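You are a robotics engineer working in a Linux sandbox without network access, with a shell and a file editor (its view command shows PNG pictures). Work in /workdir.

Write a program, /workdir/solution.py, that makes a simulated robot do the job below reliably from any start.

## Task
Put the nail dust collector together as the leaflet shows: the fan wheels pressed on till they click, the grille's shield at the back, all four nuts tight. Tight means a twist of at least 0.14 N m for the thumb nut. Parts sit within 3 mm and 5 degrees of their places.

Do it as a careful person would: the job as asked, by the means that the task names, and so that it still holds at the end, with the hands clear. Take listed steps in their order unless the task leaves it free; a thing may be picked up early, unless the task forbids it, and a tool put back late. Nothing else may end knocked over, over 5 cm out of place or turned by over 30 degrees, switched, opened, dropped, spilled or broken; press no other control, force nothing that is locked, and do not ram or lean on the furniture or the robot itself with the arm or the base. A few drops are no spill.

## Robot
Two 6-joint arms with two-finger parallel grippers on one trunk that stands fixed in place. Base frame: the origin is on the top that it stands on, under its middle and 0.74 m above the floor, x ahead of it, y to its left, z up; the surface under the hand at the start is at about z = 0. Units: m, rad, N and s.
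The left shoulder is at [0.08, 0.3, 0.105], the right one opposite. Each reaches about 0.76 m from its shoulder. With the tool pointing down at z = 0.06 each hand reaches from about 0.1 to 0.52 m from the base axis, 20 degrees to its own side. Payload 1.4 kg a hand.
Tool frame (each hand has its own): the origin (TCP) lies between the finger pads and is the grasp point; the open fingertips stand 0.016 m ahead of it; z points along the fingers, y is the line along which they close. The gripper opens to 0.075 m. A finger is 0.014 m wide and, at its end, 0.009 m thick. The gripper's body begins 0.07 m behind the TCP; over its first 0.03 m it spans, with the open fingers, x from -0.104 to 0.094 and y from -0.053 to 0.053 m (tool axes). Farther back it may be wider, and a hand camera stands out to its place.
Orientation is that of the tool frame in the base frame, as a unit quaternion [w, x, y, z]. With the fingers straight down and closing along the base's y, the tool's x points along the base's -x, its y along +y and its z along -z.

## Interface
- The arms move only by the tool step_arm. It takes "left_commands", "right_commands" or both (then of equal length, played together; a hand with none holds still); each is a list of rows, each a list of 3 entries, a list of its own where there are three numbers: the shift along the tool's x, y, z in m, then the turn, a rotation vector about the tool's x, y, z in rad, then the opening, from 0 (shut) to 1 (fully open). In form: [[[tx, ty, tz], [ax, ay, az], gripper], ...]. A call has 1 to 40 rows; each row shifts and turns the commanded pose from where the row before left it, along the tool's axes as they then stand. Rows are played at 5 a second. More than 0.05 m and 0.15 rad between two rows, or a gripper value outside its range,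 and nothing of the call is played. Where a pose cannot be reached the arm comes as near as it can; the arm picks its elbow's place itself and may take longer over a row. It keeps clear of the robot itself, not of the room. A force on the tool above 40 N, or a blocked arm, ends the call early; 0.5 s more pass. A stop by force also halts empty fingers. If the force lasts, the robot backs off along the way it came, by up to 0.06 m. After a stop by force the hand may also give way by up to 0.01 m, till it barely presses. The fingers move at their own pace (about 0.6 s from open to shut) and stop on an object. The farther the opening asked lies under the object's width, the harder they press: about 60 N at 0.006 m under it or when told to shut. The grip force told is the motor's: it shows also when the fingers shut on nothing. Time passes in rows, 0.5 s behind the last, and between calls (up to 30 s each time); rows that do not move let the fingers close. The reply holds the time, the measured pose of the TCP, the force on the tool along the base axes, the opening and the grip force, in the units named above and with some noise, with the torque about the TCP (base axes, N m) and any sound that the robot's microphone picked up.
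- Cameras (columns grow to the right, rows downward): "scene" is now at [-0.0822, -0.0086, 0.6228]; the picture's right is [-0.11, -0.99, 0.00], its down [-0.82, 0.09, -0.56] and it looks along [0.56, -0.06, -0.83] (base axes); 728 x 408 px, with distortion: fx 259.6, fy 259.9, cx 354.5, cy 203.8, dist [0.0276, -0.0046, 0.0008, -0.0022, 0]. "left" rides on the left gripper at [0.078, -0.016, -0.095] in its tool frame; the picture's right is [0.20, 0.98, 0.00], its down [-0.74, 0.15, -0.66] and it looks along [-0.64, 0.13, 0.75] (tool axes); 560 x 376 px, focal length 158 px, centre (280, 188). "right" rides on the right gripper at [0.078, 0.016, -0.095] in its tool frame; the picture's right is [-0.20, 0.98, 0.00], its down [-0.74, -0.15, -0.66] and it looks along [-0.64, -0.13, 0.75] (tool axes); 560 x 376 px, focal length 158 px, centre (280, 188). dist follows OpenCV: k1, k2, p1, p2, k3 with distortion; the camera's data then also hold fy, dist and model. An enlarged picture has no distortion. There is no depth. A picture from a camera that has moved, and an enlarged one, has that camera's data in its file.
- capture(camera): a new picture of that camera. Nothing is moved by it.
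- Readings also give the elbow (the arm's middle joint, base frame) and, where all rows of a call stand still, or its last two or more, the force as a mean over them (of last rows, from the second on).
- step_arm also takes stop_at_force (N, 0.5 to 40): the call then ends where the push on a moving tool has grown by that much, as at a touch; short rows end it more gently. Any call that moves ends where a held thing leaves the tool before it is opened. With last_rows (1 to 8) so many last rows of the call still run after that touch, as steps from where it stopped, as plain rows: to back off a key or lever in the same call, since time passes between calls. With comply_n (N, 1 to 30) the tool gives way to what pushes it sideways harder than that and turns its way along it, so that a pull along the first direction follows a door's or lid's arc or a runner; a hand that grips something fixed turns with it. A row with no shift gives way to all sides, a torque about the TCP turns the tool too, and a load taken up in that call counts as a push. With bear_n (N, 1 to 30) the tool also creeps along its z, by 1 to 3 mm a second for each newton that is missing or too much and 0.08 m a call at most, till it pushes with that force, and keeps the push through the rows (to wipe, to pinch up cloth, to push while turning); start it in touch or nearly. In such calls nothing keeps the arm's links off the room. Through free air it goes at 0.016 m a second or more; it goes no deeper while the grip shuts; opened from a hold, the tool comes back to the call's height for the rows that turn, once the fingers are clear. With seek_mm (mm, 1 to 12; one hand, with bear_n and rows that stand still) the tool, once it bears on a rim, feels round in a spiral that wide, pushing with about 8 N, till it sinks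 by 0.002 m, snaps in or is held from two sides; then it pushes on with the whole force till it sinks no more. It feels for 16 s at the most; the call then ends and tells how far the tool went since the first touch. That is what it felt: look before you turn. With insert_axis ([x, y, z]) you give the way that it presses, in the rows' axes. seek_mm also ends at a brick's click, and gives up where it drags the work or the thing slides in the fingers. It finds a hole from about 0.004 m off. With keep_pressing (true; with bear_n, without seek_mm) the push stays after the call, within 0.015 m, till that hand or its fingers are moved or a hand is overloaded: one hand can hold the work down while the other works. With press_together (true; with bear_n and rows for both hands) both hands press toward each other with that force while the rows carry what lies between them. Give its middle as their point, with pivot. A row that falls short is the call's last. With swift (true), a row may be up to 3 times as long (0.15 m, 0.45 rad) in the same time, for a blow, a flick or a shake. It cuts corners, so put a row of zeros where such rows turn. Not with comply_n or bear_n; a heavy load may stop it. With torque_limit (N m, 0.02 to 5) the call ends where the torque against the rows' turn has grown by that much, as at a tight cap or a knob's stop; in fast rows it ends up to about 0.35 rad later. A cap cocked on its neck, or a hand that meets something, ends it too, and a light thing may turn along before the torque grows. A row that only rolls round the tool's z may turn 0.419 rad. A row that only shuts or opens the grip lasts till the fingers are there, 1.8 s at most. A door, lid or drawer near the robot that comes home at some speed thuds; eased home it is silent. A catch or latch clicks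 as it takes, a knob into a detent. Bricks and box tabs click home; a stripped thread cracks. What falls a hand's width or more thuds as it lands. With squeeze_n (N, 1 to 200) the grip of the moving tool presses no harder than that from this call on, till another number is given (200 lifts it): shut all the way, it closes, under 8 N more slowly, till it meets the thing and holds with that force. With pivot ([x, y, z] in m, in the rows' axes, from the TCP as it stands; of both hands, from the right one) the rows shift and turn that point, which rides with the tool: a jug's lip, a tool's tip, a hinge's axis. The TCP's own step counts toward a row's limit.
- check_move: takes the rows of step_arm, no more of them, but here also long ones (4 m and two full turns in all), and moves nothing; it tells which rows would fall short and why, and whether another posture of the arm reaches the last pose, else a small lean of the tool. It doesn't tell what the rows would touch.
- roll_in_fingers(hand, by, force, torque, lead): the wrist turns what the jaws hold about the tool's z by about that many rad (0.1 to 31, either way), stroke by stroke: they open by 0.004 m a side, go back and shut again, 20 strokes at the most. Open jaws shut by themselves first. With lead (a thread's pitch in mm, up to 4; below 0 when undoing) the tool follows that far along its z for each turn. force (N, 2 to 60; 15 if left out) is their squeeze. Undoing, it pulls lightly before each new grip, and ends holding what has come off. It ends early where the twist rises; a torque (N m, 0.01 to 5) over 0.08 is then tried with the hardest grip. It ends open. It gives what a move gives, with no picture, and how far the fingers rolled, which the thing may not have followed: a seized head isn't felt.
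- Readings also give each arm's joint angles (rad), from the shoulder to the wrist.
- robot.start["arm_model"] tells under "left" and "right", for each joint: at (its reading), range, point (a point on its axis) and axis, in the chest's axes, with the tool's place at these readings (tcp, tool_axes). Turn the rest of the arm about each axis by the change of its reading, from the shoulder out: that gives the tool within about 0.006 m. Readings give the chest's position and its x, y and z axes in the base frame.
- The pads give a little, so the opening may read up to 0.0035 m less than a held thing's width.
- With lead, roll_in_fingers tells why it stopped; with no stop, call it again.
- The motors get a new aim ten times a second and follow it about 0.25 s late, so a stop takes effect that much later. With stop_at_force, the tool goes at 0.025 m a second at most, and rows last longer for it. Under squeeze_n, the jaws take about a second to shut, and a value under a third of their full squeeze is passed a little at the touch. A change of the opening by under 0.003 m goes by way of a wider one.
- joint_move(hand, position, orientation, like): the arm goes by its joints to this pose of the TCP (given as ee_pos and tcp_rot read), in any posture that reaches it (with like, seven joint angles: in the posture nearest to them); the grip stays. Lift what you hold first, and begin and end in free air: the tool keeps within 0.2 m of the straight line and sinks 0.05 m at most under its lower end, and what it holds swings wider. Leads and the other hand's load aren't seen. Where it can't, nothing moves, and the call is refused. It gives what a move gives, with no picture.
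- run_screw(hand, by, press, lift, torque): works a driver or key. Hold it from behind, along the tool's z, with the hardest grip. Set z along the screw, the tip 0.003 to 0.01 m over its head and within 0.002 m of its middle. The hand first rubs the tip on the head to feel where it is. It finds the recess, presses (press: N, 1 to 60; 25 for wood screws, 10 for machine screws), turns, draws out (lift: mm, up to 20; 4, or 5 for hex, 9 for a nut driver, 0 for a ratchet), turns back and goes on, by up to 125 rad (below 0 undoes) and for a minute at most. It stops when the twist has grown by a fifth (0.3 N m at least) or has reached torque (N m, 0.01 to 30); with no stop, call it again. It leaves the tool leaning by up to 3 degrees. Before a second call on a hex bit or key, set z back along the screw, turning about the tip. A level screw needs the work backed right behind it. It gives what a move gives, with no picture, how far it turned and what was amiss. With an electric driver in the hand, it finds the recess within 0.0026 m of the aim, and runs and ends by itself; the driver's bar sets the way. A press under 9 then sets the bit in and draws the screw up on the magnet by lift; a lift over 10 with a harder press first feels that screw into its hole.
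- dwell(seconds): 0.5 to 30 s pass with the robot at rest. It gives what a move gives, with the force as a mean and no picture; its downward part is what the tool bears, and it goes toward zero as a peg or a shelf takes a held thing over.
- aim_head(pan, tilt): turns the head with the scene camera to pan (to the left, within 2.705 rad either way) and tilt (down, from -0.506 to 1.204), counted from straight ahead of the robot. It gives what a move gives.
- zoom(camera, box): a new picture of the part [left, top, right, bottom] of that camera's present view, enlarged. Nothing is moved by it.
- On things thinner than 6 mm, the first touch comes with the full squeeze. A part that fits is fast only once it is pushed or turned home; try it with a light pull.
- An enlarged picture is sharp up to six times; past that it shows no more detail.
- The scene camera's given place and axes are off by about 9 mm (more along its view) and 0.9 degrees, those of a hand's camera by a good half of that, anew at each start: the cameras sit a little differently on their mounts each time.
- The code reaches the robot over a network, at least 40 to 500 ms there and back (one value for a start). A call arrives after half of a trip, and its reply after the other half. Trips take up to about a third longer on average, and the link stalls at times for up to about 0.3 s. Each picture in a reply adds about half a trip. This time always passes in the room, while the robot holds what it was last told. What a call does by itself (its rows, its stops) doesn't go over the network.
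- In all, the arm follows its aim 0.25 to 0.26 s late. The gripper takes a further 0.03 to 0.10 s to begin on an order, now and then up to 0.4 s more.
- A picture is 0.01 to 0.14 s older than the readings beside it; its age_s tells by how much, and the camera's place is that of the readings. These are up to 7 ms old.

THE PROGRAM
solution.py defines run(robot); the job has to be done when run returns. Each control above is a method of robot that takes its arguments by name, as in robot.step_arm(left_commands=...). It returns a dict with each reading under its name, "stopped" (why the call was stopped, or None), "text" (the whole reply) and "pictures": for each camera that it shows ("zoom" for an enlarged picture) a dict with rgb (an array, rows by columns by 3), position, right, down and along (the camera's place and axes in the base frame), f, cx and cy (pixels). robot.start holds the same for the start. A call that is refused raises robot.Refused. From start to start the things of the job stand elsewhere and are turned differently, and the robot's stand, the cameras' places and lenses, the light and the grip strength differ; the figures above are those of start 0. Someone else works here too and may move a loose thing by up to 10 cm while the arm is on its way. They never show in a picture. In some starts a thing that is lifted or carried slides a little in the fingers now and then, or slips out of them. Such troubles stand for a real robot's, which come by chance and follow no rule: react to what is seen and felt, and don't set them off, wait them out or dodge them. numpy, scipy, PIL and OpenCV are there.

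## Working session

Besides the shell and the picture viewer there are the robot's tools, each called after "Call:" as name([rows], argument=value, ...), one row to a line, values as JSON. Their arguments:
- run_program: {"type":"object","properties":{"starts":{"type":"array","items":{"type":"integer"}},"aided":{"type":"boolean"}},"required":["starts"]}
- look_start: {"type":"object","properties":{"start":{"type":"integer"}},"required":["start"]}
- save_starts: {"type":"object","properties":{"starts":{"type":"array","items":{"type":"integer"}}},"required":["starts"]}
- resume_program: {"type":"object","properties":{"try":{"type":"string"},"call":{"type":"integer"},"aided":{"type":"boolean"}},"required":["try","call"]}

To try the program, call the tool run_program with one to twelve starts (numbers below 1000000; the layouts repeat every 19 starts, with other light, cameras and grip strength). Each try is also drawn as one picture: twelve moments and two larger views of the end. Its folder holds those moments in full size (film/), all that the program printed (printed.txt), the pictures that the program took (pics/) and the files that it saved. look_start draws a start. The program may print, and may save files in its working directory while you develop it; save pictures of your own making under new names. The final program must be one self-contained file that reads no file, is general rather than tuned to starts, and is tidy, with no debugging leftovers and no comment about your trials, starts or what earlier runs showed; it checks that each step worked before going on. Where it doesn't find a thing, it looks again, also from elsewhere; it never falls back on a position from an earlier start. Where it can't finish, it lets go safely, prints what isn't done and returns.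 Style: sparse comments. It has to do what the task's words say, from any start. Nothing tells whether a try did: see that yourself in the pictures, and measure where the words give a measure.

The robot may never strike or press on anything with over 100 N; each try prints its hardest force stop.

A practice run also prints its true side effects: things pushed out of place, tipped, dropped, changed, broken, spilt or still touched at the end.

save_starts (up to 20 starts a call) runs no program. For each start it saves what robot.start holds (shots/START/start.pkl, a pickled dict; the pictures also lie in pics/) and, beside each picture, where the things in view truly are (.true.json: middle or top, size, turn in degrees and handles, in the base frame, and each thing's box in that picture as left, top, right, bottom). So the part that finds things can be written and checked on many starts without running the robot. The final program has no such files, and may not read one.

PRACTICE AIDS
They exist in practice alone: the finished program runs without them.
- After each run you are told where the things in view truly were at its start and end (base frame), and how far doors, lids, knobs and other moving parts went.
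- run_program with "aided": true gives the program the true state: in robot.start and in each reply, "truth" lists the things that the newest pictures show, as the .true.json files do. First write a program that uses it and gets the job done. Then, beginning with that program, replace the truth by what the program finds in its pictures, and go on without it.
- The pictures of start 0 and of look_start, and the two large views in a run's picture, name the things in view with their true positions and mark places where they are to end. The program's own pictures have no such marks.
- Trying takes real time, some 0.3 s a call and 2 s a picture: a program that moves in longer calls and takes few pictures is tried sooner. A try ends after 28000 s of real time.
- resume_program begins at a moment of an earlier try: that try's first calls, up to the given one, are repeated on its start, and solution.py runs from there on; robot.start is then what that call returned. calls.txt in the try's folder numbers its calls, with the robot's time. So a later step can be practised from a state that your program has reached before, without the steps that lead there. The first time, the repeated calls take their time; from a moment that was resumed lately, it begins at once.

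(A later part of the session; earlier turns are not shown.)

Call:
run_program(starts=[57,81,84,86,87,89,90,91,92,93,94,98], aided=true)

```text
start 57: the program ran to its end; ended at 502 s after 315 calls; force stops 0; side effects: none; picture: runs/045_start57/film.png
truly, at the start (base frame, m): dust collector case middle [0.462, -0.209, 0.041], turned 126.0 degrees; fan motor middle [0.199, 0.094, 0.014], turned -146.0 degrees; pleated filter middle [0.559, -0.426, 0.011], turned 159.0 degrees; fan motor middle [0.414, -0.035, 0.014], turned -135.0 degrees; pleated filter middle [0.664, -0.529, 0.011], turned -85.0 degrees; fan guard middle [0.527, -0.61, 0.011], turned 111.0 degrees; top grille middle [0.3, -0.36, 0.014], turned 141.0 degrees; wrist rest middle [0.699, -0.346, 0.018], turned -41.0 degrees; fan wheel middle [0.222, -0.117, 0.008], turned -24.0 degrees; fan wheel middle [0.022, -0.155, 0.008], turned -162.0 degrees; thumb nut middle [0.325, -0.113, 0.008], turned 148.0 degrees; thumb nut middle [0.347, -0.068, 0.008], turned 141.0 degrees; thumb nut middle [0.302, -0.003, 0.008], turned -36.0 degrees; thumb nut middle [0.202, -0.018, 0.008], turned -24.0 degrees; bamboo tray middle [0.252, 0.426, 0.015], turned 45.0 degrees; dust collector leaflet middle [0.198, -0.566, 0.133], turned 130.0 degrees
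truly, at the end (base frame, m): dust collector case middle [0.319, -0.12, 0.041], turned 124.0 degrees; fan motor middle [0.32, -0.173, 0.021], turned -131.0 degrees; pleated filter middle [0.559, -0.426, 0.011], turned 159.0 degrees; fan motor middle [0.414, -0.035, 0.014], turned -135.0 degrees; pleated filter middle [0.664, -0.529, 0.011], turned -85.0 degrees; fan guard middle [0.527, -0.61, 0.011], turned 111.0 degrees; top grille middle [0.3, -0.36, 0.014], turned 141.0 degrees; wrist rest middle [0.699, -0.346, 0.018], turned -41.0 degrees; fan wheel middle [0.435, -0.472, 0.008], turned -163.0 degrees; fan wheel middle [0.022, -0.155, 0.008], turned -162.0 degrees; thumb nut middle [0.162, 0.037, 0.008], turned 148.0 degrees; thumb nut middle [0.484, -0.39, 0.008], turned 52.0 degrees; thumb nut middle [0.24, 0.069, 0.008], turned -80.0 degrees; thumb nut middle [0.202, -0.018, 0.008], turned -24.0 degrees; bamboo tray middle [0.252, 0.426, 0.015], turned 45.0 degrees
Trying again: dropped for a test
Trying again: dropped for a test
Done.

start 81: the program ran to its end; ended at 455 s after 291 calls; force stops 0; side effects: none; picture: runs/045_start81/film.png
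truly, at the start (base frame, m): dust collector case middle [0.542, -0.262, 0.041], turned 134.0 degrees; fan motor middle [0.195, 0.016, 0.014], turned -92.0 degrees; pleated filter middle [0.621, -0.45, 0.011], turned 84.0 degrees; fan motor middle [0.186, -0.192, 0.014], turned -61.0 degrees; pleated filter middle [0.697, -0.561, 0.011], turned 101.0 degrees; fan guard middle [0.575, -0.661, 0.011], turned -40.0 degrees; top grille middle [0.38, -0.424, 0.014], turned 144.0 degrees; wrist rest middle [0.736, -0.425, 0.018], turned -47.0 degrees; fan wheel middle [0.303, -0.247, 0.008], turned -61.0 degrees; fan wheel middle [0.276, -0.069, 0.008], turned 49.0 degrees; thumb nut middle [0.412, -0.166, 0.008], turned 49.0 degrees; thumb nut middle [0.325, -0.129, 0.008], turned -129.0 degrees; thumb nut middle [0.369, -0.057, 0.008], turned -12.0 degrees; thumb nut middle [0.426, -0.091, 0.008], turned -173.0 degrees; bamboo tray middle [0.323, 0.356, 0.015], turned 45.0 degrees; dust collector leaflet middle [0.298, -0.664, 0.133], turned 132.0 degrees
truly, at the end (base frame, m): dust collector case middle [0.282, -0.05, 0.041], turned 139.0 degrees; fan motor middle [0.295, -0.102, 0.021], turned 175.0 degrees; pleated filter middle [0.621, -0.45, 0.011], turned 84.0 degrees; fan motor middle [0.186, -0.192, 0.014], turned -61.0 degrees; pleated filter middle [0.697, -0.561, 0.011], turned 101.0 degrees; fan guard middle [0.575, -0.661, 0.011], turned -40.0 degrees; top grille middle [0.38, -0.424, 0.014], turned 144.0 degrees; wrist rest middle [0.736, -0.425, 0.018], turned -47.0 degrees; fan wheel middle [0.303, -0.247, 0.008], turned -61.0 degrees; fan wheel middle [0.137, 0.145, 0.008], turned 2.0 degrees; thumb nut middle [0.407, -0.168, 0.008], turned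 45.0 degrees; thumb nut middle [0.446, -0.353, 0.008], turned 142.0 degrees; thumb nut middle [0.267, -0.333, 0.008], turned -57.0 degrees; thumb nut middle [0.427, -0.093, 0.008], turned -172.0 degrees; bamboo tray middle [0.323, 0.356, 0.015], turned 45.0 degrees
Trying again: dropped for a test
Trying again: dropped for a test
Done.

start 84: the program ran to its end; ended at 487 s after 316 calls; force stops 0; side effects: none; picture: runs/045_start84/film.png
truly, at the start (base frame, m): dust collector case middle [0.52, -0.307, 0.041], turned 137.0 degrees; fan motor middle [0.39, -0.166, 0.014], turned -129.0 degrees; pleated filter middle [0.617, -0.463, 0.011], turned 140.0 degrees; fan motor middle [0.462, -0.1, 0.014], turned 123.0 degrees; pleated filter middle [0.699, -0.568, 0.011], turned -93.0 degrees; fan guard middle [0.557, -0.622, 0.011], turned -44.0 degrees; top grille middle [0.362, -0.441, 0.014], turned 138.0 degrees; wrist rest middle [0.729, -0.427, 0.018], turned 134.0 degrees; fan wheel middle [0.211, -0.282, 0.008], turned 163.0 degrees; fan wheel middle [0.213, -0.086, 0.008], turned 33.0 degrees; thumb nut middle [0.301, -0.154, 0.008], turned -52.0 degrees; thumb nut middle [0.376, -0.219, 0.008], turned 123.0 degrees; thumb nut middle [0.344, -0.093, 0.008], turned 76.0 degrees; thumb nut middle [0.302, 0.061, 0.008], turned -175.0 degrees; bamboo tray middle [0.323, 0.356, 0.015], turned 45.0 degrees; dust collector leaflet middle [0.24, -0.62, 0.133], turned 131.0 degrees
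truly, at the end (base frame, m): dust collector case middle [0.256, -0.06, 0.041], turned 141.0 degrees; fan motor middle [0.271, -0.111, 0.021], turned 130.0 degrees; pleated filter middle [0.617, -0.463, 0.011], turned 140.0 degrees; fan motor middle [0.461, -0.096, 0.014], turned 123.0 degrees; pleated filter middle [0.699, -0.568, 0.011], turned -93.0 degrees; fan guard middle [0.557, -0.622, 0.011], turned -44.0 degrees; top grille middle [0.362, -0.441, 0.014], turned 138.0 degrees; wrist rest middle [0.729, -0.427, 0.018], turned 134.0 degrees; fan wheel middle [0.211, -0.282, 0.008], turned 163.0 degrees; fan wheel middle [0.131, 0.142, 0.008], turned -25.0 degrees; thumb nut middle [0.33, -0.282, 0.008], turned 90.0 degrees; thumb nut middle [0.371, -0.219, 0.008], turned 127.0 degrees; thumb nut middle [0.444, -0.151, 0.008], turned 77.0 degrees; thumb nut middle [0.302, 0.061, 0.008], turned -175.0 degrees; bamboo tray middle [0.323, 0.356, 0.015], turned 45.0 degrees
Trying again: dropped for a test
Trying again: the nut is not where it was
Trying again: dropped for a test
Done.

start 86: the program ran to its end; ended at 683 s after 328 calls; force stops 0; side effects: none; picture: runs/045_start86/film.png
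truly, at the start (base frame, m): dust collector case middle [0.52, -0.291, 0.041], turned 139.0 degrees; fan motor middle [0.377, -0.029, 0.014], turned 145.0 degrees; pleated filter middle [0.606, -0.485, 0.011], turned 137.0 degrees; fan motor middle [0.413, -0.081, 0.014], turned 110.0 degrees; pleated filter middle [0.707, -0.567, 0.011], turned 154.0 degrees; fan guard middle [0.566, -0.709, 0.011], turned 65.0 degrees; top grille middle [0.406, -0.434, 0.014], turned 134.0 degrees; wrist rest middle [0.752, -0.429, 0.018], turned -57.0 degrees; fan wheel middle [0.275, -0.243, 0.008], turned -137.0 degrees; fan wheel middle [0.165, -0.15, 0.008], turned 71.0 degrees; thumb nut middle [0.364, -0.159, 0.008], turned 47.0 degrees; thumb nut middle [0.273, -0.133, 0.008], turned -16.0 degrees; thumb nut middle [0.231, -0.059, 0.008], turned -81.0 degrees; thumb nut middle [0.309, -0.003, 0.008], turned 110.0 degrees; bamboo tray middle [0.323, 0.356, 0.015], turned 45.0 degrees; dust collector leaflet middle [0.279, -0.563, 0.133], turned 135.0 degrees
truly, at the end (base frame, m): dust collector case middle [0.248, -0.024, 0.041], turned 146.0 degrees; fan motor middle [0.267, -0.073, 0.021], turned -170.0 degrees; pleated filter middle [0.606, -0.485, 0.011], turned 137.0 degrees; fan motor middle [0.411, -0.076, 0.014], turned 111.0 degrees; pleated filter middle [0.707, -0.567, 0.011], turned 154.0 degrees; fan guard middle [0.566, -0.709, 0.011], turned 65.0 degrees; top grille middle [0.406, -0.434, 0.014], turned 134.0 degrees; wrist rest middle [0.752, -0.429, 0.018], turned -57.0 degrees; fan wheel middle [0.275, -0.243, 0.008], turned -137.0 degrees; fan wheel middle [0.165, -0.15, 0.008], turned 71.0 degrees; thumb nut middle [0.364, -0.159, 0.008],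 turned 47.0 degrees; thumb nut middle [0.438, -0.135, 0.008], turned 29.0 degrees; thumb nut middle [0.331, -0.303, 0.008], turned 100.0 degrees; thumb nut middle [0.269, -0.334, 0.008], turned 66.0 degrees; bamboo tray middle [0.323, 0.356, 0.015], turned 45.0 degrees
Trying again: dropped for a test
Trying again: dropped for a test
Done.

start 87: the program ran to its end; ended at 488 s after 259 calls; force stops 0; side effects: none; picture: runs/045_start87/film.png
truly, at the start (base frame, m): dust collector case middle [0.548, -0.313, 0.041], turned -130.0 degrees; fan motor middle [0.24, -0.114, 0.014], turned -11.0 degrees; pleated filter middle [0.621, -0.459, 0.011], turned 145.0 degrees; fan motor middle [0.408, -0.161, 0.014], turned 57.0 degrees; pleated filter middle [0.735, -0.559, 0.011], turned 126.0 degrees; fan guard middle [0.58, -0.663, 0.011], turned -115.0 degrees; top grille middle [0.388, -0.443, 0.014], turned 139.0 degrees; wrist rest middle [0.767, -0.435, 0.018], turned -60.0 degrees; fan wheel middle [0.296, -0.275, 0.008], turned -73.0 degrees; fan wheel middle [0.151, -0.194, 0.008], turned -176.0 degrees; thumb nut middle [0.438, -0.11, 0.008], turned -127.0 degrees; thumb nut middle [0.33, -0.134, 0.008], turned -79.0 degrees; thumb nut middle [0.374, -0.063, 0.008], turned 146.0 degrees; thumb nut middle [0.335, -0.017, 0.008], turned 72.0 degrees; bamboo tray middle [0.323, 0.356, 0.015], turned 45.0 degrees; dust collector leaflet middle [0.223, -0.578, 0.133], turned 126.0 degrees
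truly, at the end (base frame, m): dust collector case middle [0.455, -0.161, 0.059], turned -152.0 degrees; fan motor middle [0.387, -0.249, 0.014], turned -55.0 degrees; pleated filter middle [0.621, -0.459, 0.011], turned 145.0 degrees; pleated filter middle [0.735, -0.559, 0.011], turned 126.0 degrees; fan guard middle [0.58, -0.663, 0.011], turned -115.0 degrees; top grille middle [0.388, -0.443, 0.014], turned 139.0 degrees; wrist rest middle [0.767, -0.435, 0.018], turned -60.0 degrees; fan wheel middle [0.296, -0.275, 0.008], turned -73.0 degrees; fan wheel middle [0.151, -0.194, 0.008], turned -176.0 degrees; thumb nut middle [0.374, -0.063, 0.008], turned 146.0 degrees; bamboo tray middle [0.323, 0.356, 0.015], turned 45.0 degrees
Trying again: dropped for a test
Trying again: dropped for a test
Trying again: the fingers do not get round the case
Trying again: the fingers do not get round the case
Trying again: the fingers do not get round the case
Trying again: the fingers do not get round the case
Not done: motor 1

start 89: the program ran to its end; ended at 532 s after 325 calls; force stops 0; side effects: none; picture: runs/045_start89/film.png
truly, at the start (base frame, m): dust collector case middle [0.518, -0.317, 0.041], turned 136.0 degrees; fan motor middle [0.293, -0.269, 0.014], turned -33.0 degrees; pleated filter middle [0.642, -0.514, 0.011], turned 33.0 degrees; fan motor middle [0.524, -0.134, 0.014], turned 141.0 degrees; pleated filter middle [0.739, -0.58, 0.011], turned -61.0 degrees; fan guard middle [0.556, -0.623, 0.011], turned 155.0 degrees; top grille middle [0.373, -0.44, 0.014], turned 135.0 degrees; wrist rest middle [0.775, -0.434, 0.018], turned 125.0 degrees; fan wheel middle [0.201, -0.287, 0.008], turned 147.0 degrees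; fan wheel middle [0.137, -0.182, 0.008], turned 128.0 degrees; thumb nut middle [0.385, -0.19, 0.008], turned 179.0 degrees; thumb nut middle [0.475, -0.16, 0.008], turned -76.0 degrees; thumb nut middle [0.204, -0.102, 0.008], turned 131.0 degrees; thumb nut middle [0.39, -0.054, 0.008], turned 131.0 degrees; bamboo tray middle [0.323, 0.356, 0.015], turned 45.0 degrees; dust collector leaflet middle [0.202, -0.54, 0.133], turned 134.0 degrees
truly, at the end (base frame, m): dust collector case middle [0.278, -0.039, 0.041], turned 140.0 degrees; fan motor middle [0.291, -0.09, 0.021], turned -57.0 degrees; pleated filter middle [0.642, -0.514, 0.011], turned 33.0 degrees; fan motor middle [0.525, -0.134, 0.014], turned 141.0 degrees; pleated filter middle [0.739, -0.58, 0.011], turned -61.0 degrees; fan guard middle [0.556, -0.623, 0.011], turned 155.0 degrees; top grille middle [0.373, -0.44, 0.014], turned 135.0 degrees; wrist rest middle [0.775, -0.434, 0.018], turned 125.0 degrees; fan wheel middle [0.201, -0.287, 0.008], turned 147.0 degrees; fan wheel middle [0.137, -0.182, 0.008], turned 128.0 degrees; thumb nut middle [0.385, -0.186, 0.008], turned -178.0 degrees; thumb nut middle [0.475, -0.16, 0.008], turned -76.0 degrees; thumb nut middle [0.318, -0.316, 0.008], turned 20.0 degrees; thumb nut middle [0.177, 0.103, 0.008], turned 177.0 degrees; bamboo tray middle [0.323, 0.356, 0.015], turned 45.0 degrees
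Trying again: dropped for a test
Trying again: dropped for a test
Done.

start 90: the program ran to its end; ended at 460 s after 281 calls; force stops 0; side effects: none; picture: runs/045_start90/film.png
truly, at the start (base frame, m): dust collector case middle [0.469, -0.226, 0.041], turned 133.0 degrees; fan motor middle [0.206, -0.113, 0.014], turned 93.0 degrees; pleated filter middle [0.554, -0.407, 0.011], turned 163.0 degrees; fan motor middle [0.274, -0.181, 0.014], turned -69.0 degrees; pleated filter middle [0.659, -0.499, 0.011], turned -52.0 degrees; fan guard middle [0.532, -0.581, 0.011], turned 120.0 degrees; top grille middle [0.337, -0.4, 0.014], turned 129.0 degrees; wrist rest middle [0.691, -0.36, 0.018], turned 120.0 degrees; fan wheel middle [0.154, -0.18, 0.008], turned 146.0 degrees; fan wheel middle [0.255, 0.022, 0.008], turned 43.0 degrees; thumb nut middle [0.33, -0.114, 0.008], turned 41.0 degrees; thumb nut middle [0.381, -0.099, 0.008], turned -66.0 degrees; thumb nut middle [0.324, -0.05, 0.008], turned -58.0 degrees; thumb nut middle [0.232, 0.133, 0.008], turned -48.0 degrees; bamboo tray middle [0.252, 0.426, 0.015], turned 45.0 degrees; dust collector leaflet middle [0.231, -0.583, 0.133], turned 139.0 degrees
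truly, at the end (base frame, m): dust collector case middle [0.38, -0.154, 0.041], turned 115.0 degrees; fan motor middle [0.371, -0.205, 0.021], turned -61.0 degrees; pleated filter middle [0.554, -0.407, 0.011], turned 163.0 degrees; fan motor middle [0.264, -0.037, 0.014], turned -44.0 degrees; pleated filter middle [0.659, -0.499, 0.011], turned -52.0 degrees; fan guard middle [0.532, -0.581, 0.011], turned 120.0 degrees; top grille middle [0.337, -0.4, 0.014], turned 129.0 degrees; wrist rest middle [0.691, -0.36, 0.018], turned 120.0 degrees; fan wheel middle [0.154, -0.18, 0.008], turned 146.0 degrees; fan wheel middle [0.255, 0.022, 0.008], turned 43.0 degrees; thumb nut middle [0.194, -0.023, 0.008], turned -4.0 degrees; thumb nut middle [0.15, 0.119, 0.008], turned -154.0 degrees; thumb nut middle [0.183, 0.068, 0.008], turned -13.0 degrees; thumb nut middle [0.232, 0.133, 0.008], turned -48.0 degrees; bamboo tray middle [0.252, 0.426, 0.015], turned 45.0 degrees
Trying again: dropped for a test
Trying again: dropped for a test
Done.

start 91: the program ran to its end; ended at 537 s after 259 calls; force stops 0; side effects: none; picture: runs/045_start91/film.png
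truly, at the start (base frame, m): dust collector case middle [0.539, -0.298, 0.041], turned 138.0 degrees; fan motor middle [0.334, -0.225, 0.014], turned -37.0 degrees; pleated filter middle [0.687, -0.483, 0.011], turned -48.0 degrees; fan motor middle [0.217, -0.22, 0.014], turned -24.0 degrees; pleated filter middle [0.744, -0.596, 0.011], turned 150.0 degrees; fan guard middle [0.605, -0.701, 0.011], turned 146.0 degrees; top grille middle [0.417, -0.479, 0.014], turned 124.0 degrees; wrist rest middle [0.787, -0.444, 0.018], turned 135.0 degrees; fan wheel middle [0.295, -0.329, 0.008], turned 177.0 degrees; fan wheel middle [0.238, -0.082, 0.008], turned -149.0 degrees; thumb nut middle [0.43, -0.192, 0.008], turned -53.0 degrees; thumb nut middle [0.373, -0.151, 0.008], turned -24.0 degrees; thumb nut middle [0.402, -0.065, 0.008], turned 76.0 degrees; thumb nut middle [0.311, -0.158, 0.008], turned 174.0 degrees; bamboo tray middle [0.323, 0.356, 0.015], turned 45.0 degrees; dust collector leaflet middle [0.296, -0.646, 0.133], turned 135.0 degrees
truly, at the end (base frame, m): dust collector case middle [0.246, -0.024, 0.041], turned 146.0 degrees; fan motor middle [0.265, -0.072, 0.021], turned -86.0 degrees; pleated filter middle [0.687, -0.483, 0.011], turned -48.0 degrees; fan motor middle [0.217, -0.22, 0.014], turned -24.0 degrees; pleated filter middle [0.744, -0.596, 0.011], turned 150.0 degrees; fan guard middle [0.605, -0.701, 0.011], turned 146.0 degrees; top grille middle [0.417, -0.479, 0.014], turned 124.0 degrees; wrist rest middle [0.787, -0.444, 0.018], turned 135.0 degrees; fan wheel middle [0.295, -0.329, 0.008], turned 177.0 degrees; fan wheel middle [0.457, -0.125, 0.008], turned -170.0 degrees; thumb nut middle [0.426, -0.197, 0.008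], turned -50.0 degrees; thumb nut middle [0.373, -0.147, 0.008], turned -25.0 degrees; thumb nut middle [0.403, -0.063, 0.008], turned 77.0 degrees; thumb nut middle [0.372, -0.319, 0.008], turned 32.0 degrees; bamboo tray middle [0.323, 0.356, 0.015], turned 45.0 degrees
Trying again: dropped for a test
Trying again: dropped for a test
Done.

start 92: the program ran to its end; ended at 283 s after 174 calls; force stops 0; side effects: dc case on the floor; dc nut2 on the floor; picture: runs/045_start92/film.png
truly, at the start (base frame, m): dust collector case middle [0.538, -0.288, 0.041], turned -138.0 degrees; fan motor middle [0.464, -0.183, 0.014], turned -55.0 degrees; pleated filter middle [0.636, -0.51, 0.011], turned -27.0 degrees; fan motor middle [0.257, -0.109, 0.014], turned -3.0 degrees; pleated filter middle [0.741, -0.655, 0.011], turned -137.0 degrees; fan guard middle [0.516, -0.742, 0.011], turned -83.0 degrees; top grille middle [0.397, -0.466, 0.014], turned 122.0 degrees; wrist rest middle [0.746, -0.404, 0.018], turned 140.0 degrees; fan wheel middle [0.187, -0.298, 0.008], turned 151.0 degrees; fan wheel middle [0.116, -0.185, 0.008], turned -117.0 degrees; thumb nut middle [0.335, -0.12, 0.008], turned 156.0 degrees; thumb nut middle [0.398, -0.119, 0.008], turned 0.0 degrees; thumb nut middle [0.444, -0.058, 0.008], turned -28.0 degrees; thumb nut middle [0.153, -0.112, 0.008], turned -179.0 degrees; bamboo tray middle [0.323, 0.356, 0.015], turned 45.0 degrees; dust collector leaflet middle [0.224, -0.56, 0.133], turned 135.0 degrees
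truly, at the end (base frame, m): dust collector case middle [0.439, -0.242, -0.699], turned -155.0 degrees; fan motor middle [0.464, -0.183, 0.014], turned -55.0 degrees; pleated filter middle [0.636, -0.51, 0.011], turned -27.0 degrees; fan motor middle [0.392, -0.183, 0.014], turned -47.0 degrees; pleated filter middle [0.741, -0.655, 0.011], turned -137.0 degrees; fan guard middle [0.516, -0.742, 0.011], turned -83.0 degrees; top grille middle [0.397, -0.466, 0.014], turned 122.0 degrees; wrist rest middle [0.746, -0.404, 0.018], turned 140.0 degrees; fan wheel middle [0.187, -0.298, 0.008], turned 151.0 degrees; fan wheel middle [0.116, -0.185, 0.008], turned -117.0 degrees; thumb nut middle [0.332, -0.264, 0.008], turned 111.0 degrees; thumb nut middle [0.394, -0.118, 0.008], turned -3.0 degrees; thumb nut middle [0.757, 0.304, -0.732], turned -121.0 degrees; thumb nut middle [0.153, -0.112, 0.008], turned -179.0 degrees; bamboo tray middle [0.323, 0.356, 0.015], turned 45.0 degrees
Trying again: dropped for a test
Trying again: the case is not in sight
Trying again: the case is not in sight
Trying again: the case is not in sight
Trying again: the case is not in sight
Trying again: the case is not in sight
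Not done: motor 1

start 93: the program ran to its end; ended at 327 s after 218 calls; force stops 0; side effects: none; picture: runs/045_start93/film.png
truly, at the start (base frame, m): dust collector case middle [0.555, -0.28, 0.041], turned -44.0 degrees; fan motor middle [0.347, -0.239, 0.014], turned -19.0 degrees; pleated filter middle [0.611, -0.485, 0.011], turned 144.0 degrees; fan motor middle [0.264, 0.062, 0.014], turned -173.0 degrees; pleated filter middle [0.722, -0.597, 0.011], turned -37.0 degrees; fan guard middle [0.584, -0.678, 0.011], turned 137.0 degrees; top grille middle [0.399, -0.463, 0.014], turned 134.0 degrees; wrist rest middle [0.723, -0.44, 0.018], turned 140.0 degrees; fan wheel middle [0.247, -0.321, 0.008], turned 160.0 degrees; fan wheel middle [0.182, -0.206, 0.008], turned 158.0 degrees; thumb nut middle [0.433, -0.179, 0.008], turned 4.0 degrees; thumb nut middle [0.356, -0.095, 0.008], turned 30.0 degrees; thumb nut middle [0.405, -0.132, 0.008], turned 144.0 degrees; thumb nut middle [0.366, -0.024, 0.008], turned 82.0 degrees; bamboo tray middle [0.323, 0.356, 0.015], turned 45.0 degrees; dust collector leaflet middle [0.205, -0.556, 0.133], turned 125.0 degrees
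truly, at the end (base frame, m): dust collector case middle [0.229, -0.095, 0.041], turned -40.0 degrees; fan motor middle [0.213, -0.045, 0.021], turned 106.0 degrees; pleated filter middle [0.611, -0.485, 0.011], turned 144.0 degrees; fan motor middle [0.264, 0.062, 0.014], turned -173.0 degrees; pleated filter middle [0.722, -0.597, 0.011], turned -37.0 degrees; fan guard middle [0.584, -0.678, 0.011], turned 137.0 degrees; top grille middle [0.399, -0.463, 0.014], turned 134.0 degrees; wrist rest middle [0.723, -0.44, 0.018], turned 140.0 degrees; fan wheel middle [0.247, -0.321, 0.008], turned 160.0 degrees; fan wheel middle [0.429, -0.343, 0.008], turned 114.0 degrees; thumb nut middle [0.432, -0.177, 0.008], turned 4.0 degrees; thumb nut middle [0.331, -0.3, 0.008], turned -15.0 degrees; thumb nut middle [0.405, -0.132, 0.008], turned 144.0 degrees; thumb nut middle [0.366, -0.024, 0.008], turned 82.0 degrees; bamboo tray middle [0.323, 0.356, 0.015], turned 45.0 degrees
Trying again: dropped for a test
Done.

start 94: the program ran to its end; ended at 450 s after 294 calls; force stops 0; side effects: none; picture: runs/045_start94/film.png
truly, at the start (base frame, m): dust collector case middle [0.475, -0.272, 0.041], turned 136.0 degrees; fan motor middle [0.233, -0.043, 0.014], turned -86.0 degrees; pleated filter middle [0.604, -0.419, 0.011], turned -92.0 degrees; fan motor middle [0.343, -0.08, 0.014], turned -175.0 degrees; pleated filter middle [0.715, -0.522, 0.011], turned 147.0 degrees; fan guard middle [0.555, -0.591, 0.011], turned 134.0 degrees; top grille middle [0.363, -0.386, 0.014], turned 135.0 degrees; wrist rest middle [0.738, -0.402, 0.018], turned 133.0 degrees; fan wheel middle [0.244, -0.233, 0.008], turned 164.0 degrees;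 fan wheel middle [0.146, -0.16, 0.008], turned 115.0 degrees; thumb nut middle [0.435, -0.096, 0.008], turned -134.0 degrees; thumb nut middle [0.377, -0.14, 0.008], turned 65.0 degrees; thumb nut middle [0.395, -0.052, 0.008], turned -142.0 degrees; thumb nut middle [0.105, -0.063, 0.008], turned 100.0 degrees; bamboo tray middle [0.288, 0.391, 0.015], turned 45.0 degrees; dust collector leaflet middle [0.294, -0.578, 0.133], turned 140.0 degrees
truly, at the end (base frame, m): dust collector case middle [0.248, -0.027, 0.041], turned 145.0 degrees; fan motor middle [0.266, -0.077, 0.021], turned 102.0 degrees; pleated filter middle [0.604, -0.419, 0.011], turned -92.0 degrees; fan motor middle [0.5, -0.46, 0.014], turned 95.0 degrees; pleated filter middle [0.715, -0.522, 0.011], turned 147.0 degrees; fan guard middle [0.555, -0.591, 0.011], turned 134.0 degrees; top grille middle [0.363, -0.386, 0.014], turned 135.0 degrees; wrist rest middle [0.738, -0.402, 0.018], turned 133.0 degrees; fan wheel middle [0.244, -0.233, 0.008], turned 164.0 degrees; fan wheel middle [0.146, -0.16, 0.008], turned 115.0 degrees; thumb nut middle [0.431, -0.088, 0.008], turned -131.0 degrees; thumb nut middle [0.374, -0.138, 0.008], turned 65.0 degrees; thumb nut middle [0.427, -0.065, 0.008], turned -127.0 degrees; thumb nut middle [0.036, 0.125, 0.008], turned 55.0 degrees; bamboo tray middle [0.288, 0.391, 0.015], turned 45.0 degrees
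Trying again: dropped for a test
Trying again: dropped for a test
Done.

start 98: the program ran to its end; ended at 404 s after 255 calls; force stops 0; side effects: none; picture: runs/045_start98/film.png
truly, at the start (base frame, m): dust collector case middle [0.529, -0.285, 0.041], turned 146.0 degrees; fan motor middle [0.243, 0.053, 0.014], turned -135.0 degrees; pleated filter middle [0.593, -0.497, 0.011], turned 135.0 degrees; fan motor middle [0.265, -0.099, 0.014], turned 34.0 degrees; pleated filter middle [0.687, -0.575, 0.011], turned 94.0 degrees; fan guard middle [0.537, -0.699, 0.011], turned -3.0 degrees; top grille middle [0.371, -0.415, 0.014], turned 152.0 degrees; fan wheel middle [0.292, -0.178, 0.008], turned 49.0 degrees; fan wheel middle [0.191, -0.235, 0.008], turned 115.0 degrees; thumb nut middle [0.429, -0.101, 0.008], turned -160.0 degrees; thumb nut middle [0.357, -0.127, 0.008], turned -96.0 degrees; thumb nut middle [0.254, -0.033, 0.008], turned -1.0 degrees; thumb nut middle [0.302, 0.06, 0.008], turned -150.0 degrees; bamboo tray middle [0.323, 0.356, 0.015], turned 45.0 degrees; dust collector leaflet middle [0.206, -0.545, 0.133], turned 132.0 degrees
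truly, at the end (base frame, m): dust collector case middle [0.214, -0.075, 0.041], turned 145.0 degrees; fan motor middle [0.243, 0.053, 0.014], turned -135.0 degrees; pleated filter middle [0.593, -0.497, 0.011], turned 135.0 degrees; fan motor middle [0.233, -0.125, 0.021], turned 2.0 degrees; pleated filter middle [0.687, -0.575, 0.011], turned 94.0 degrees; fan guard middle [0.537, -0.699, 0.011], turned -3.0 degrees; top grille middle [0.371, -0.415, 0.014], turned 152.0 degrees; wrist rest middle [0.74, -0.429, 0.018], turned -36.0 degrees; fan wheel middle [0.334, -0.224, 0.008], turned 63.0 degrees; fan wheel middle [0.191, -0.235, 0.008], turned 115.0 degrees; thumb nut middle [0.429, -0.101, 0.008], turned -160.0 degrees; thumb nut middle [0.357, -0.127, 0.008], turned -96.0 degrees; thumb nut middle [0.392, -0.147, 0.008], turned 61.0 degrees; thumb nut middle [0.302, 0.06, 0.008], turned -150.0 degrees; bamboo tray middle [0.323, 0.356, 0.015], turned 45.0 degrees
Trying again: dropped for a test
Trying again: dropped for a test
Done.
```

```bash
cd /workdir; cp -al runs/045_* keep/; rm -rf keep/043_*; grep -h DROP runs/045_*/log.txt | cut -c1-80; f(){ awk -v a=$2 -v b=$3 '$1>=a && $1<=b' runs/045_start$1/log.txt | grep -v survey | cut -c1-150; echo; }; f 87 150 215;  f 92 60 100 | tail -8
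```

```text
56 96s DROP wheel [ 399.6 -251.4  110.3] lean 13 
220 347s DROP case [ 450.3 -185.3   50.5] lean 5 
56 92s DROP wheel [266.7 -39.9  38. ] lean 1 
189 298s DROP case [407.6 -86.6  44.7] lean 3 
57 95s DROP wheel [198.8  11.   46.6] lean 2 
218 333s DROP case [ 502.8 -235.3   53.9] lean 4 
56 131s DROP motor [390.6 -77.5  43.5] lean 3 
224 474s DROP case [ 450.8 -133.9   60.4] lean 5 
74 115s DROP nut [ 415.2 -131.9   46.9] lean 3 
161 274s DROP case [ 432.2 -163.4   57.9] lean 4 
84 148s DROP nut [ 273.9 -215.3   45.7] lean 5 
229 386s DROP case [ 474.9 -199.7   52.2] lean 4 
57 96s DROP motor [261.1 -39.6  46.6] lean 2 
179 294s DROP case [ 469.7 -216.2   34.6] lean 3 
56 121s DROP wheel [362.  -83.7  50.6] lean 3 
156 323s DROP case [ 483.9 -164.4   42.3] lean 2 
100 166s DROP case [ 468.5 -179.9   50. ] lean 2 
121 178s DROP case [ 525.8 -230.7   49.9] lean 2 
94 135s DROP nut [431.1 -68.3  40.5] lean 2 
193 293s DROP case [ 468.5 -225.8   40.9] lean 4 
62 100s DROP wheel [ 347.8 -208.9   27.8] lean 0 
158 251s DROP case [ 482.  -184.9   48.1] lean 3 
150 243s measure case 0.76 [-0.   0.1 -0.1 -0.   0.   0. ] #17
150 243s case place 0.29 55 169 [] 2.3 
154 262s measure case 0.71 [ 0.4 -0.8  0.3 -0.1 -0.1  0. ] #18
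157 267s at grasp case 0.7 [ 0.1  0.9  2.6 -0.4 -0.1 -0.1] [ 0.2 -0.9 -0.1  0.1  0.5  0.3] 
158 268s grip 9.6 49.7 [-0.1  0.   2.5 -0.  -0.1 -0. ] 
161 274s DROP case [ 432.2 -163.4   57.9] lean 4 
164 278s TROUBLE dropped for a test 
177 287s measure case 0.27 [ 4.4 12.4 -9.4 -0.3 -2.3  8.7] #19
177 287s case place 0.29 55 169 [] 0.4 
181 317s measure case 0.57 [  1.5  -3.1  19.1  -2.1 -10.3  -0.3] #20
184 323s at grasp case 0.8 [-1.   0.2 -9.6 -0.2 -1.3 -0. ] [ 0.3 -1.1  0.2  0.   0.4  0.5] 
184 323s TROUBLE the fingers do not get round the case 
197 333s measure case 0.24 [-2.   5.6  0.8  0.3 -0.3  0.5] #21
197 333s case place 0.29 55 169 [] 0.4 
201 368s measure case 0.48 [ 0.1 -3.3 16.5 -2.6 -9.2 -0.1] #22
201 368s case place 0.29 55 169 [] 0.9 
205 374s measure case 0.5 [ 5.4  1.5 12.2  0.5 -7.2  0.5] #23
209 382s at grasp case 0.7 [-0.2  0.5 -9.2 -0.2 -1.  -0. ] [ 0.2 -1.3  0.2  0.1  0.5  0.4] 
209 382s TROUBLE the fingers do not get round the case 

76 120s put [ 1.3  1.7  0.7  0.4 -0.6  0.4] 
89 132s measure case 0.67 [ 0.1  0.1 -0.1 -0.   0.   0. ] #9
89 132s case place 0.33 55 145 [] 1.5 
93 154s measure case 0.71 [-0.9 -0.4 -0.2 -0.3 -0.1 -0.1] #10
96 159s at grasp case 1.0 [ 2.  -0.5  1.6 -0.1  0.2  0.1] [ 0.2 -0.8 -0.5  0.3  0.4  0.7] 
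97 160s grip 9.7 57.4 [ 1.5  0.   1.8 -0.   0.   0. ] 
100 166s DROP case [ 468.5 -179.9   50. ] lean 2 
```

View /workdir/runs/045_start92/film.png

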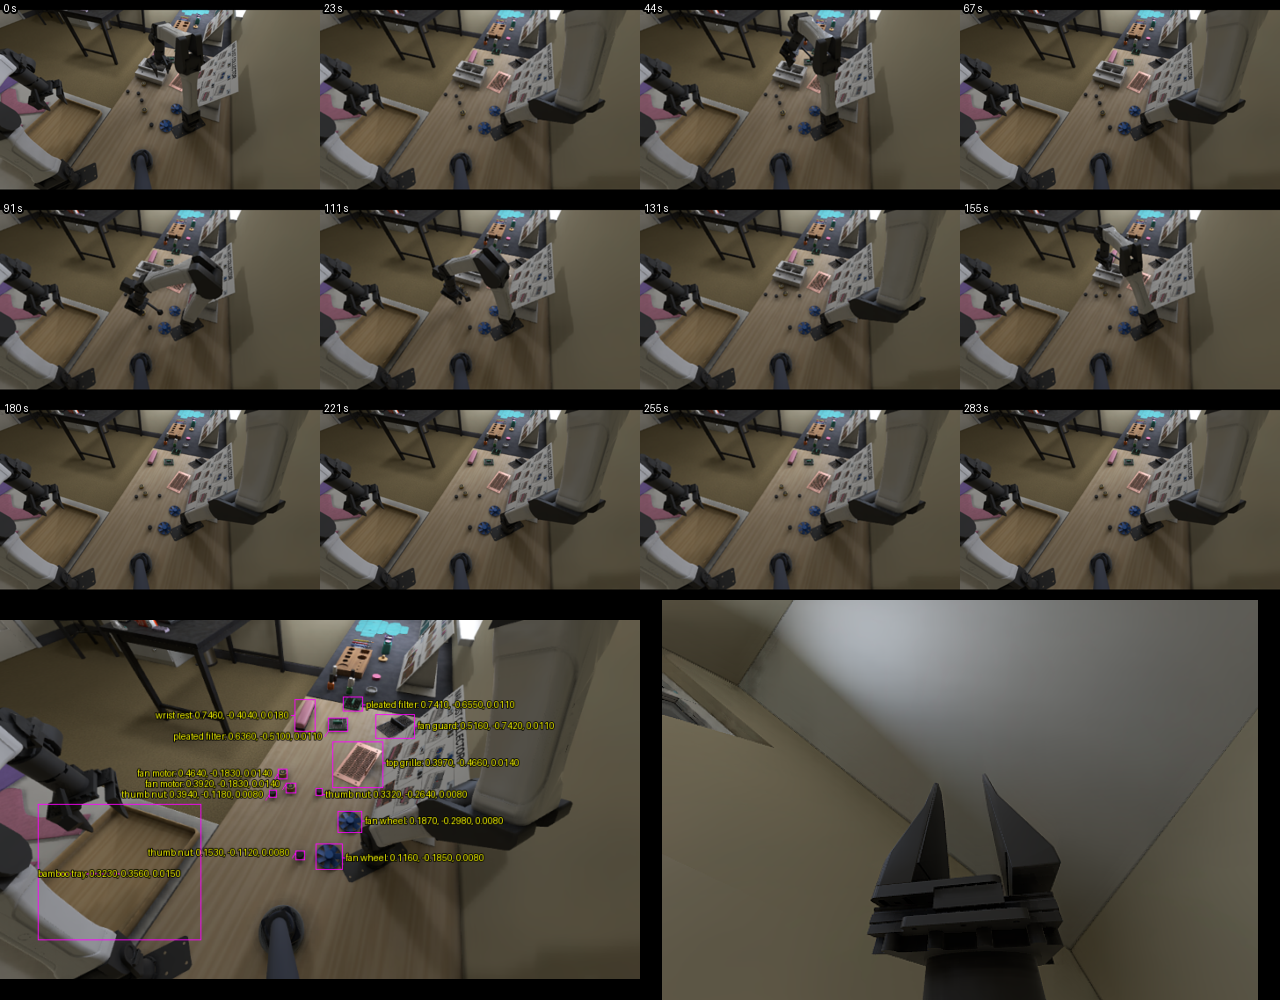

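```bash
cd /workdir; ls; ls src dev bak | head -120; wc -l src/*
```

```text
__pycache__
bak
dev
keep
log.txt
pics
runs
shots
solution.py
src
start0
view
bak:
src_041
src_042
src_043
src_044
src_045

dev:
D15.pkl
ba.py
ba2.py
base.py
common.py
dry.py
dry.sh
e1.py
e10.py
e11.py
e12.py
e13.py
e14.py
e15.py
e16.py
e17.py
e18.py
e19.py
e2.py
e20.py
e21.py
e22.py
e23.py
e3.py
e4.py
e5.py
e6.py
e7.py
e8.py
e9.py
ed.py
f.sh
final.py
hook.py
k0.py
kin.py
l.sh
lay.py
lib.py
log.py
mk.py
o.py
q.py
shapes.py
st.py
sv.py
t.py
t10.py
t11.py
t12.py
t13.py
t14.py
t15.py
t16.py
t17.py
t18.py
t19.py
t2.py
t20.py
t21.py
t22.py
t23.py
t24.py
t25.py
t26.py
t27.py
t28.py
t29.py
t3.py
t30.py
t31.py
t32.py
t4.py
t5.py
t6.py
t7.py
t8.py
t9.py
tn.py
tr.py
u10.py
u11.py
u12.py
u13.py
u14.py
u15.py
u16.py
u17.py
u18.py
u19.py
u20.py
vis.py
vt.py
x1.py

src:
s1_geom.py
s2_shapes.py
s3_view.py
s4_arm.py
s5_world.py
s6_calib.py
s7_spot.py
s8_plan.py
s9_job.py
t1_fit.py
   210 src/s1_geom.py
   186 src/s2_shapes.py
   128 src/s3_view.py
   185 src/s4_arm.py
   133 src/s5_world.py
    99 src/s6_calib.py
   266 src/s7_spot.py
   249 src/s8_plan.py
   528 src/s9_job.py
   428 src/t1_fit.py
  2412 total
```

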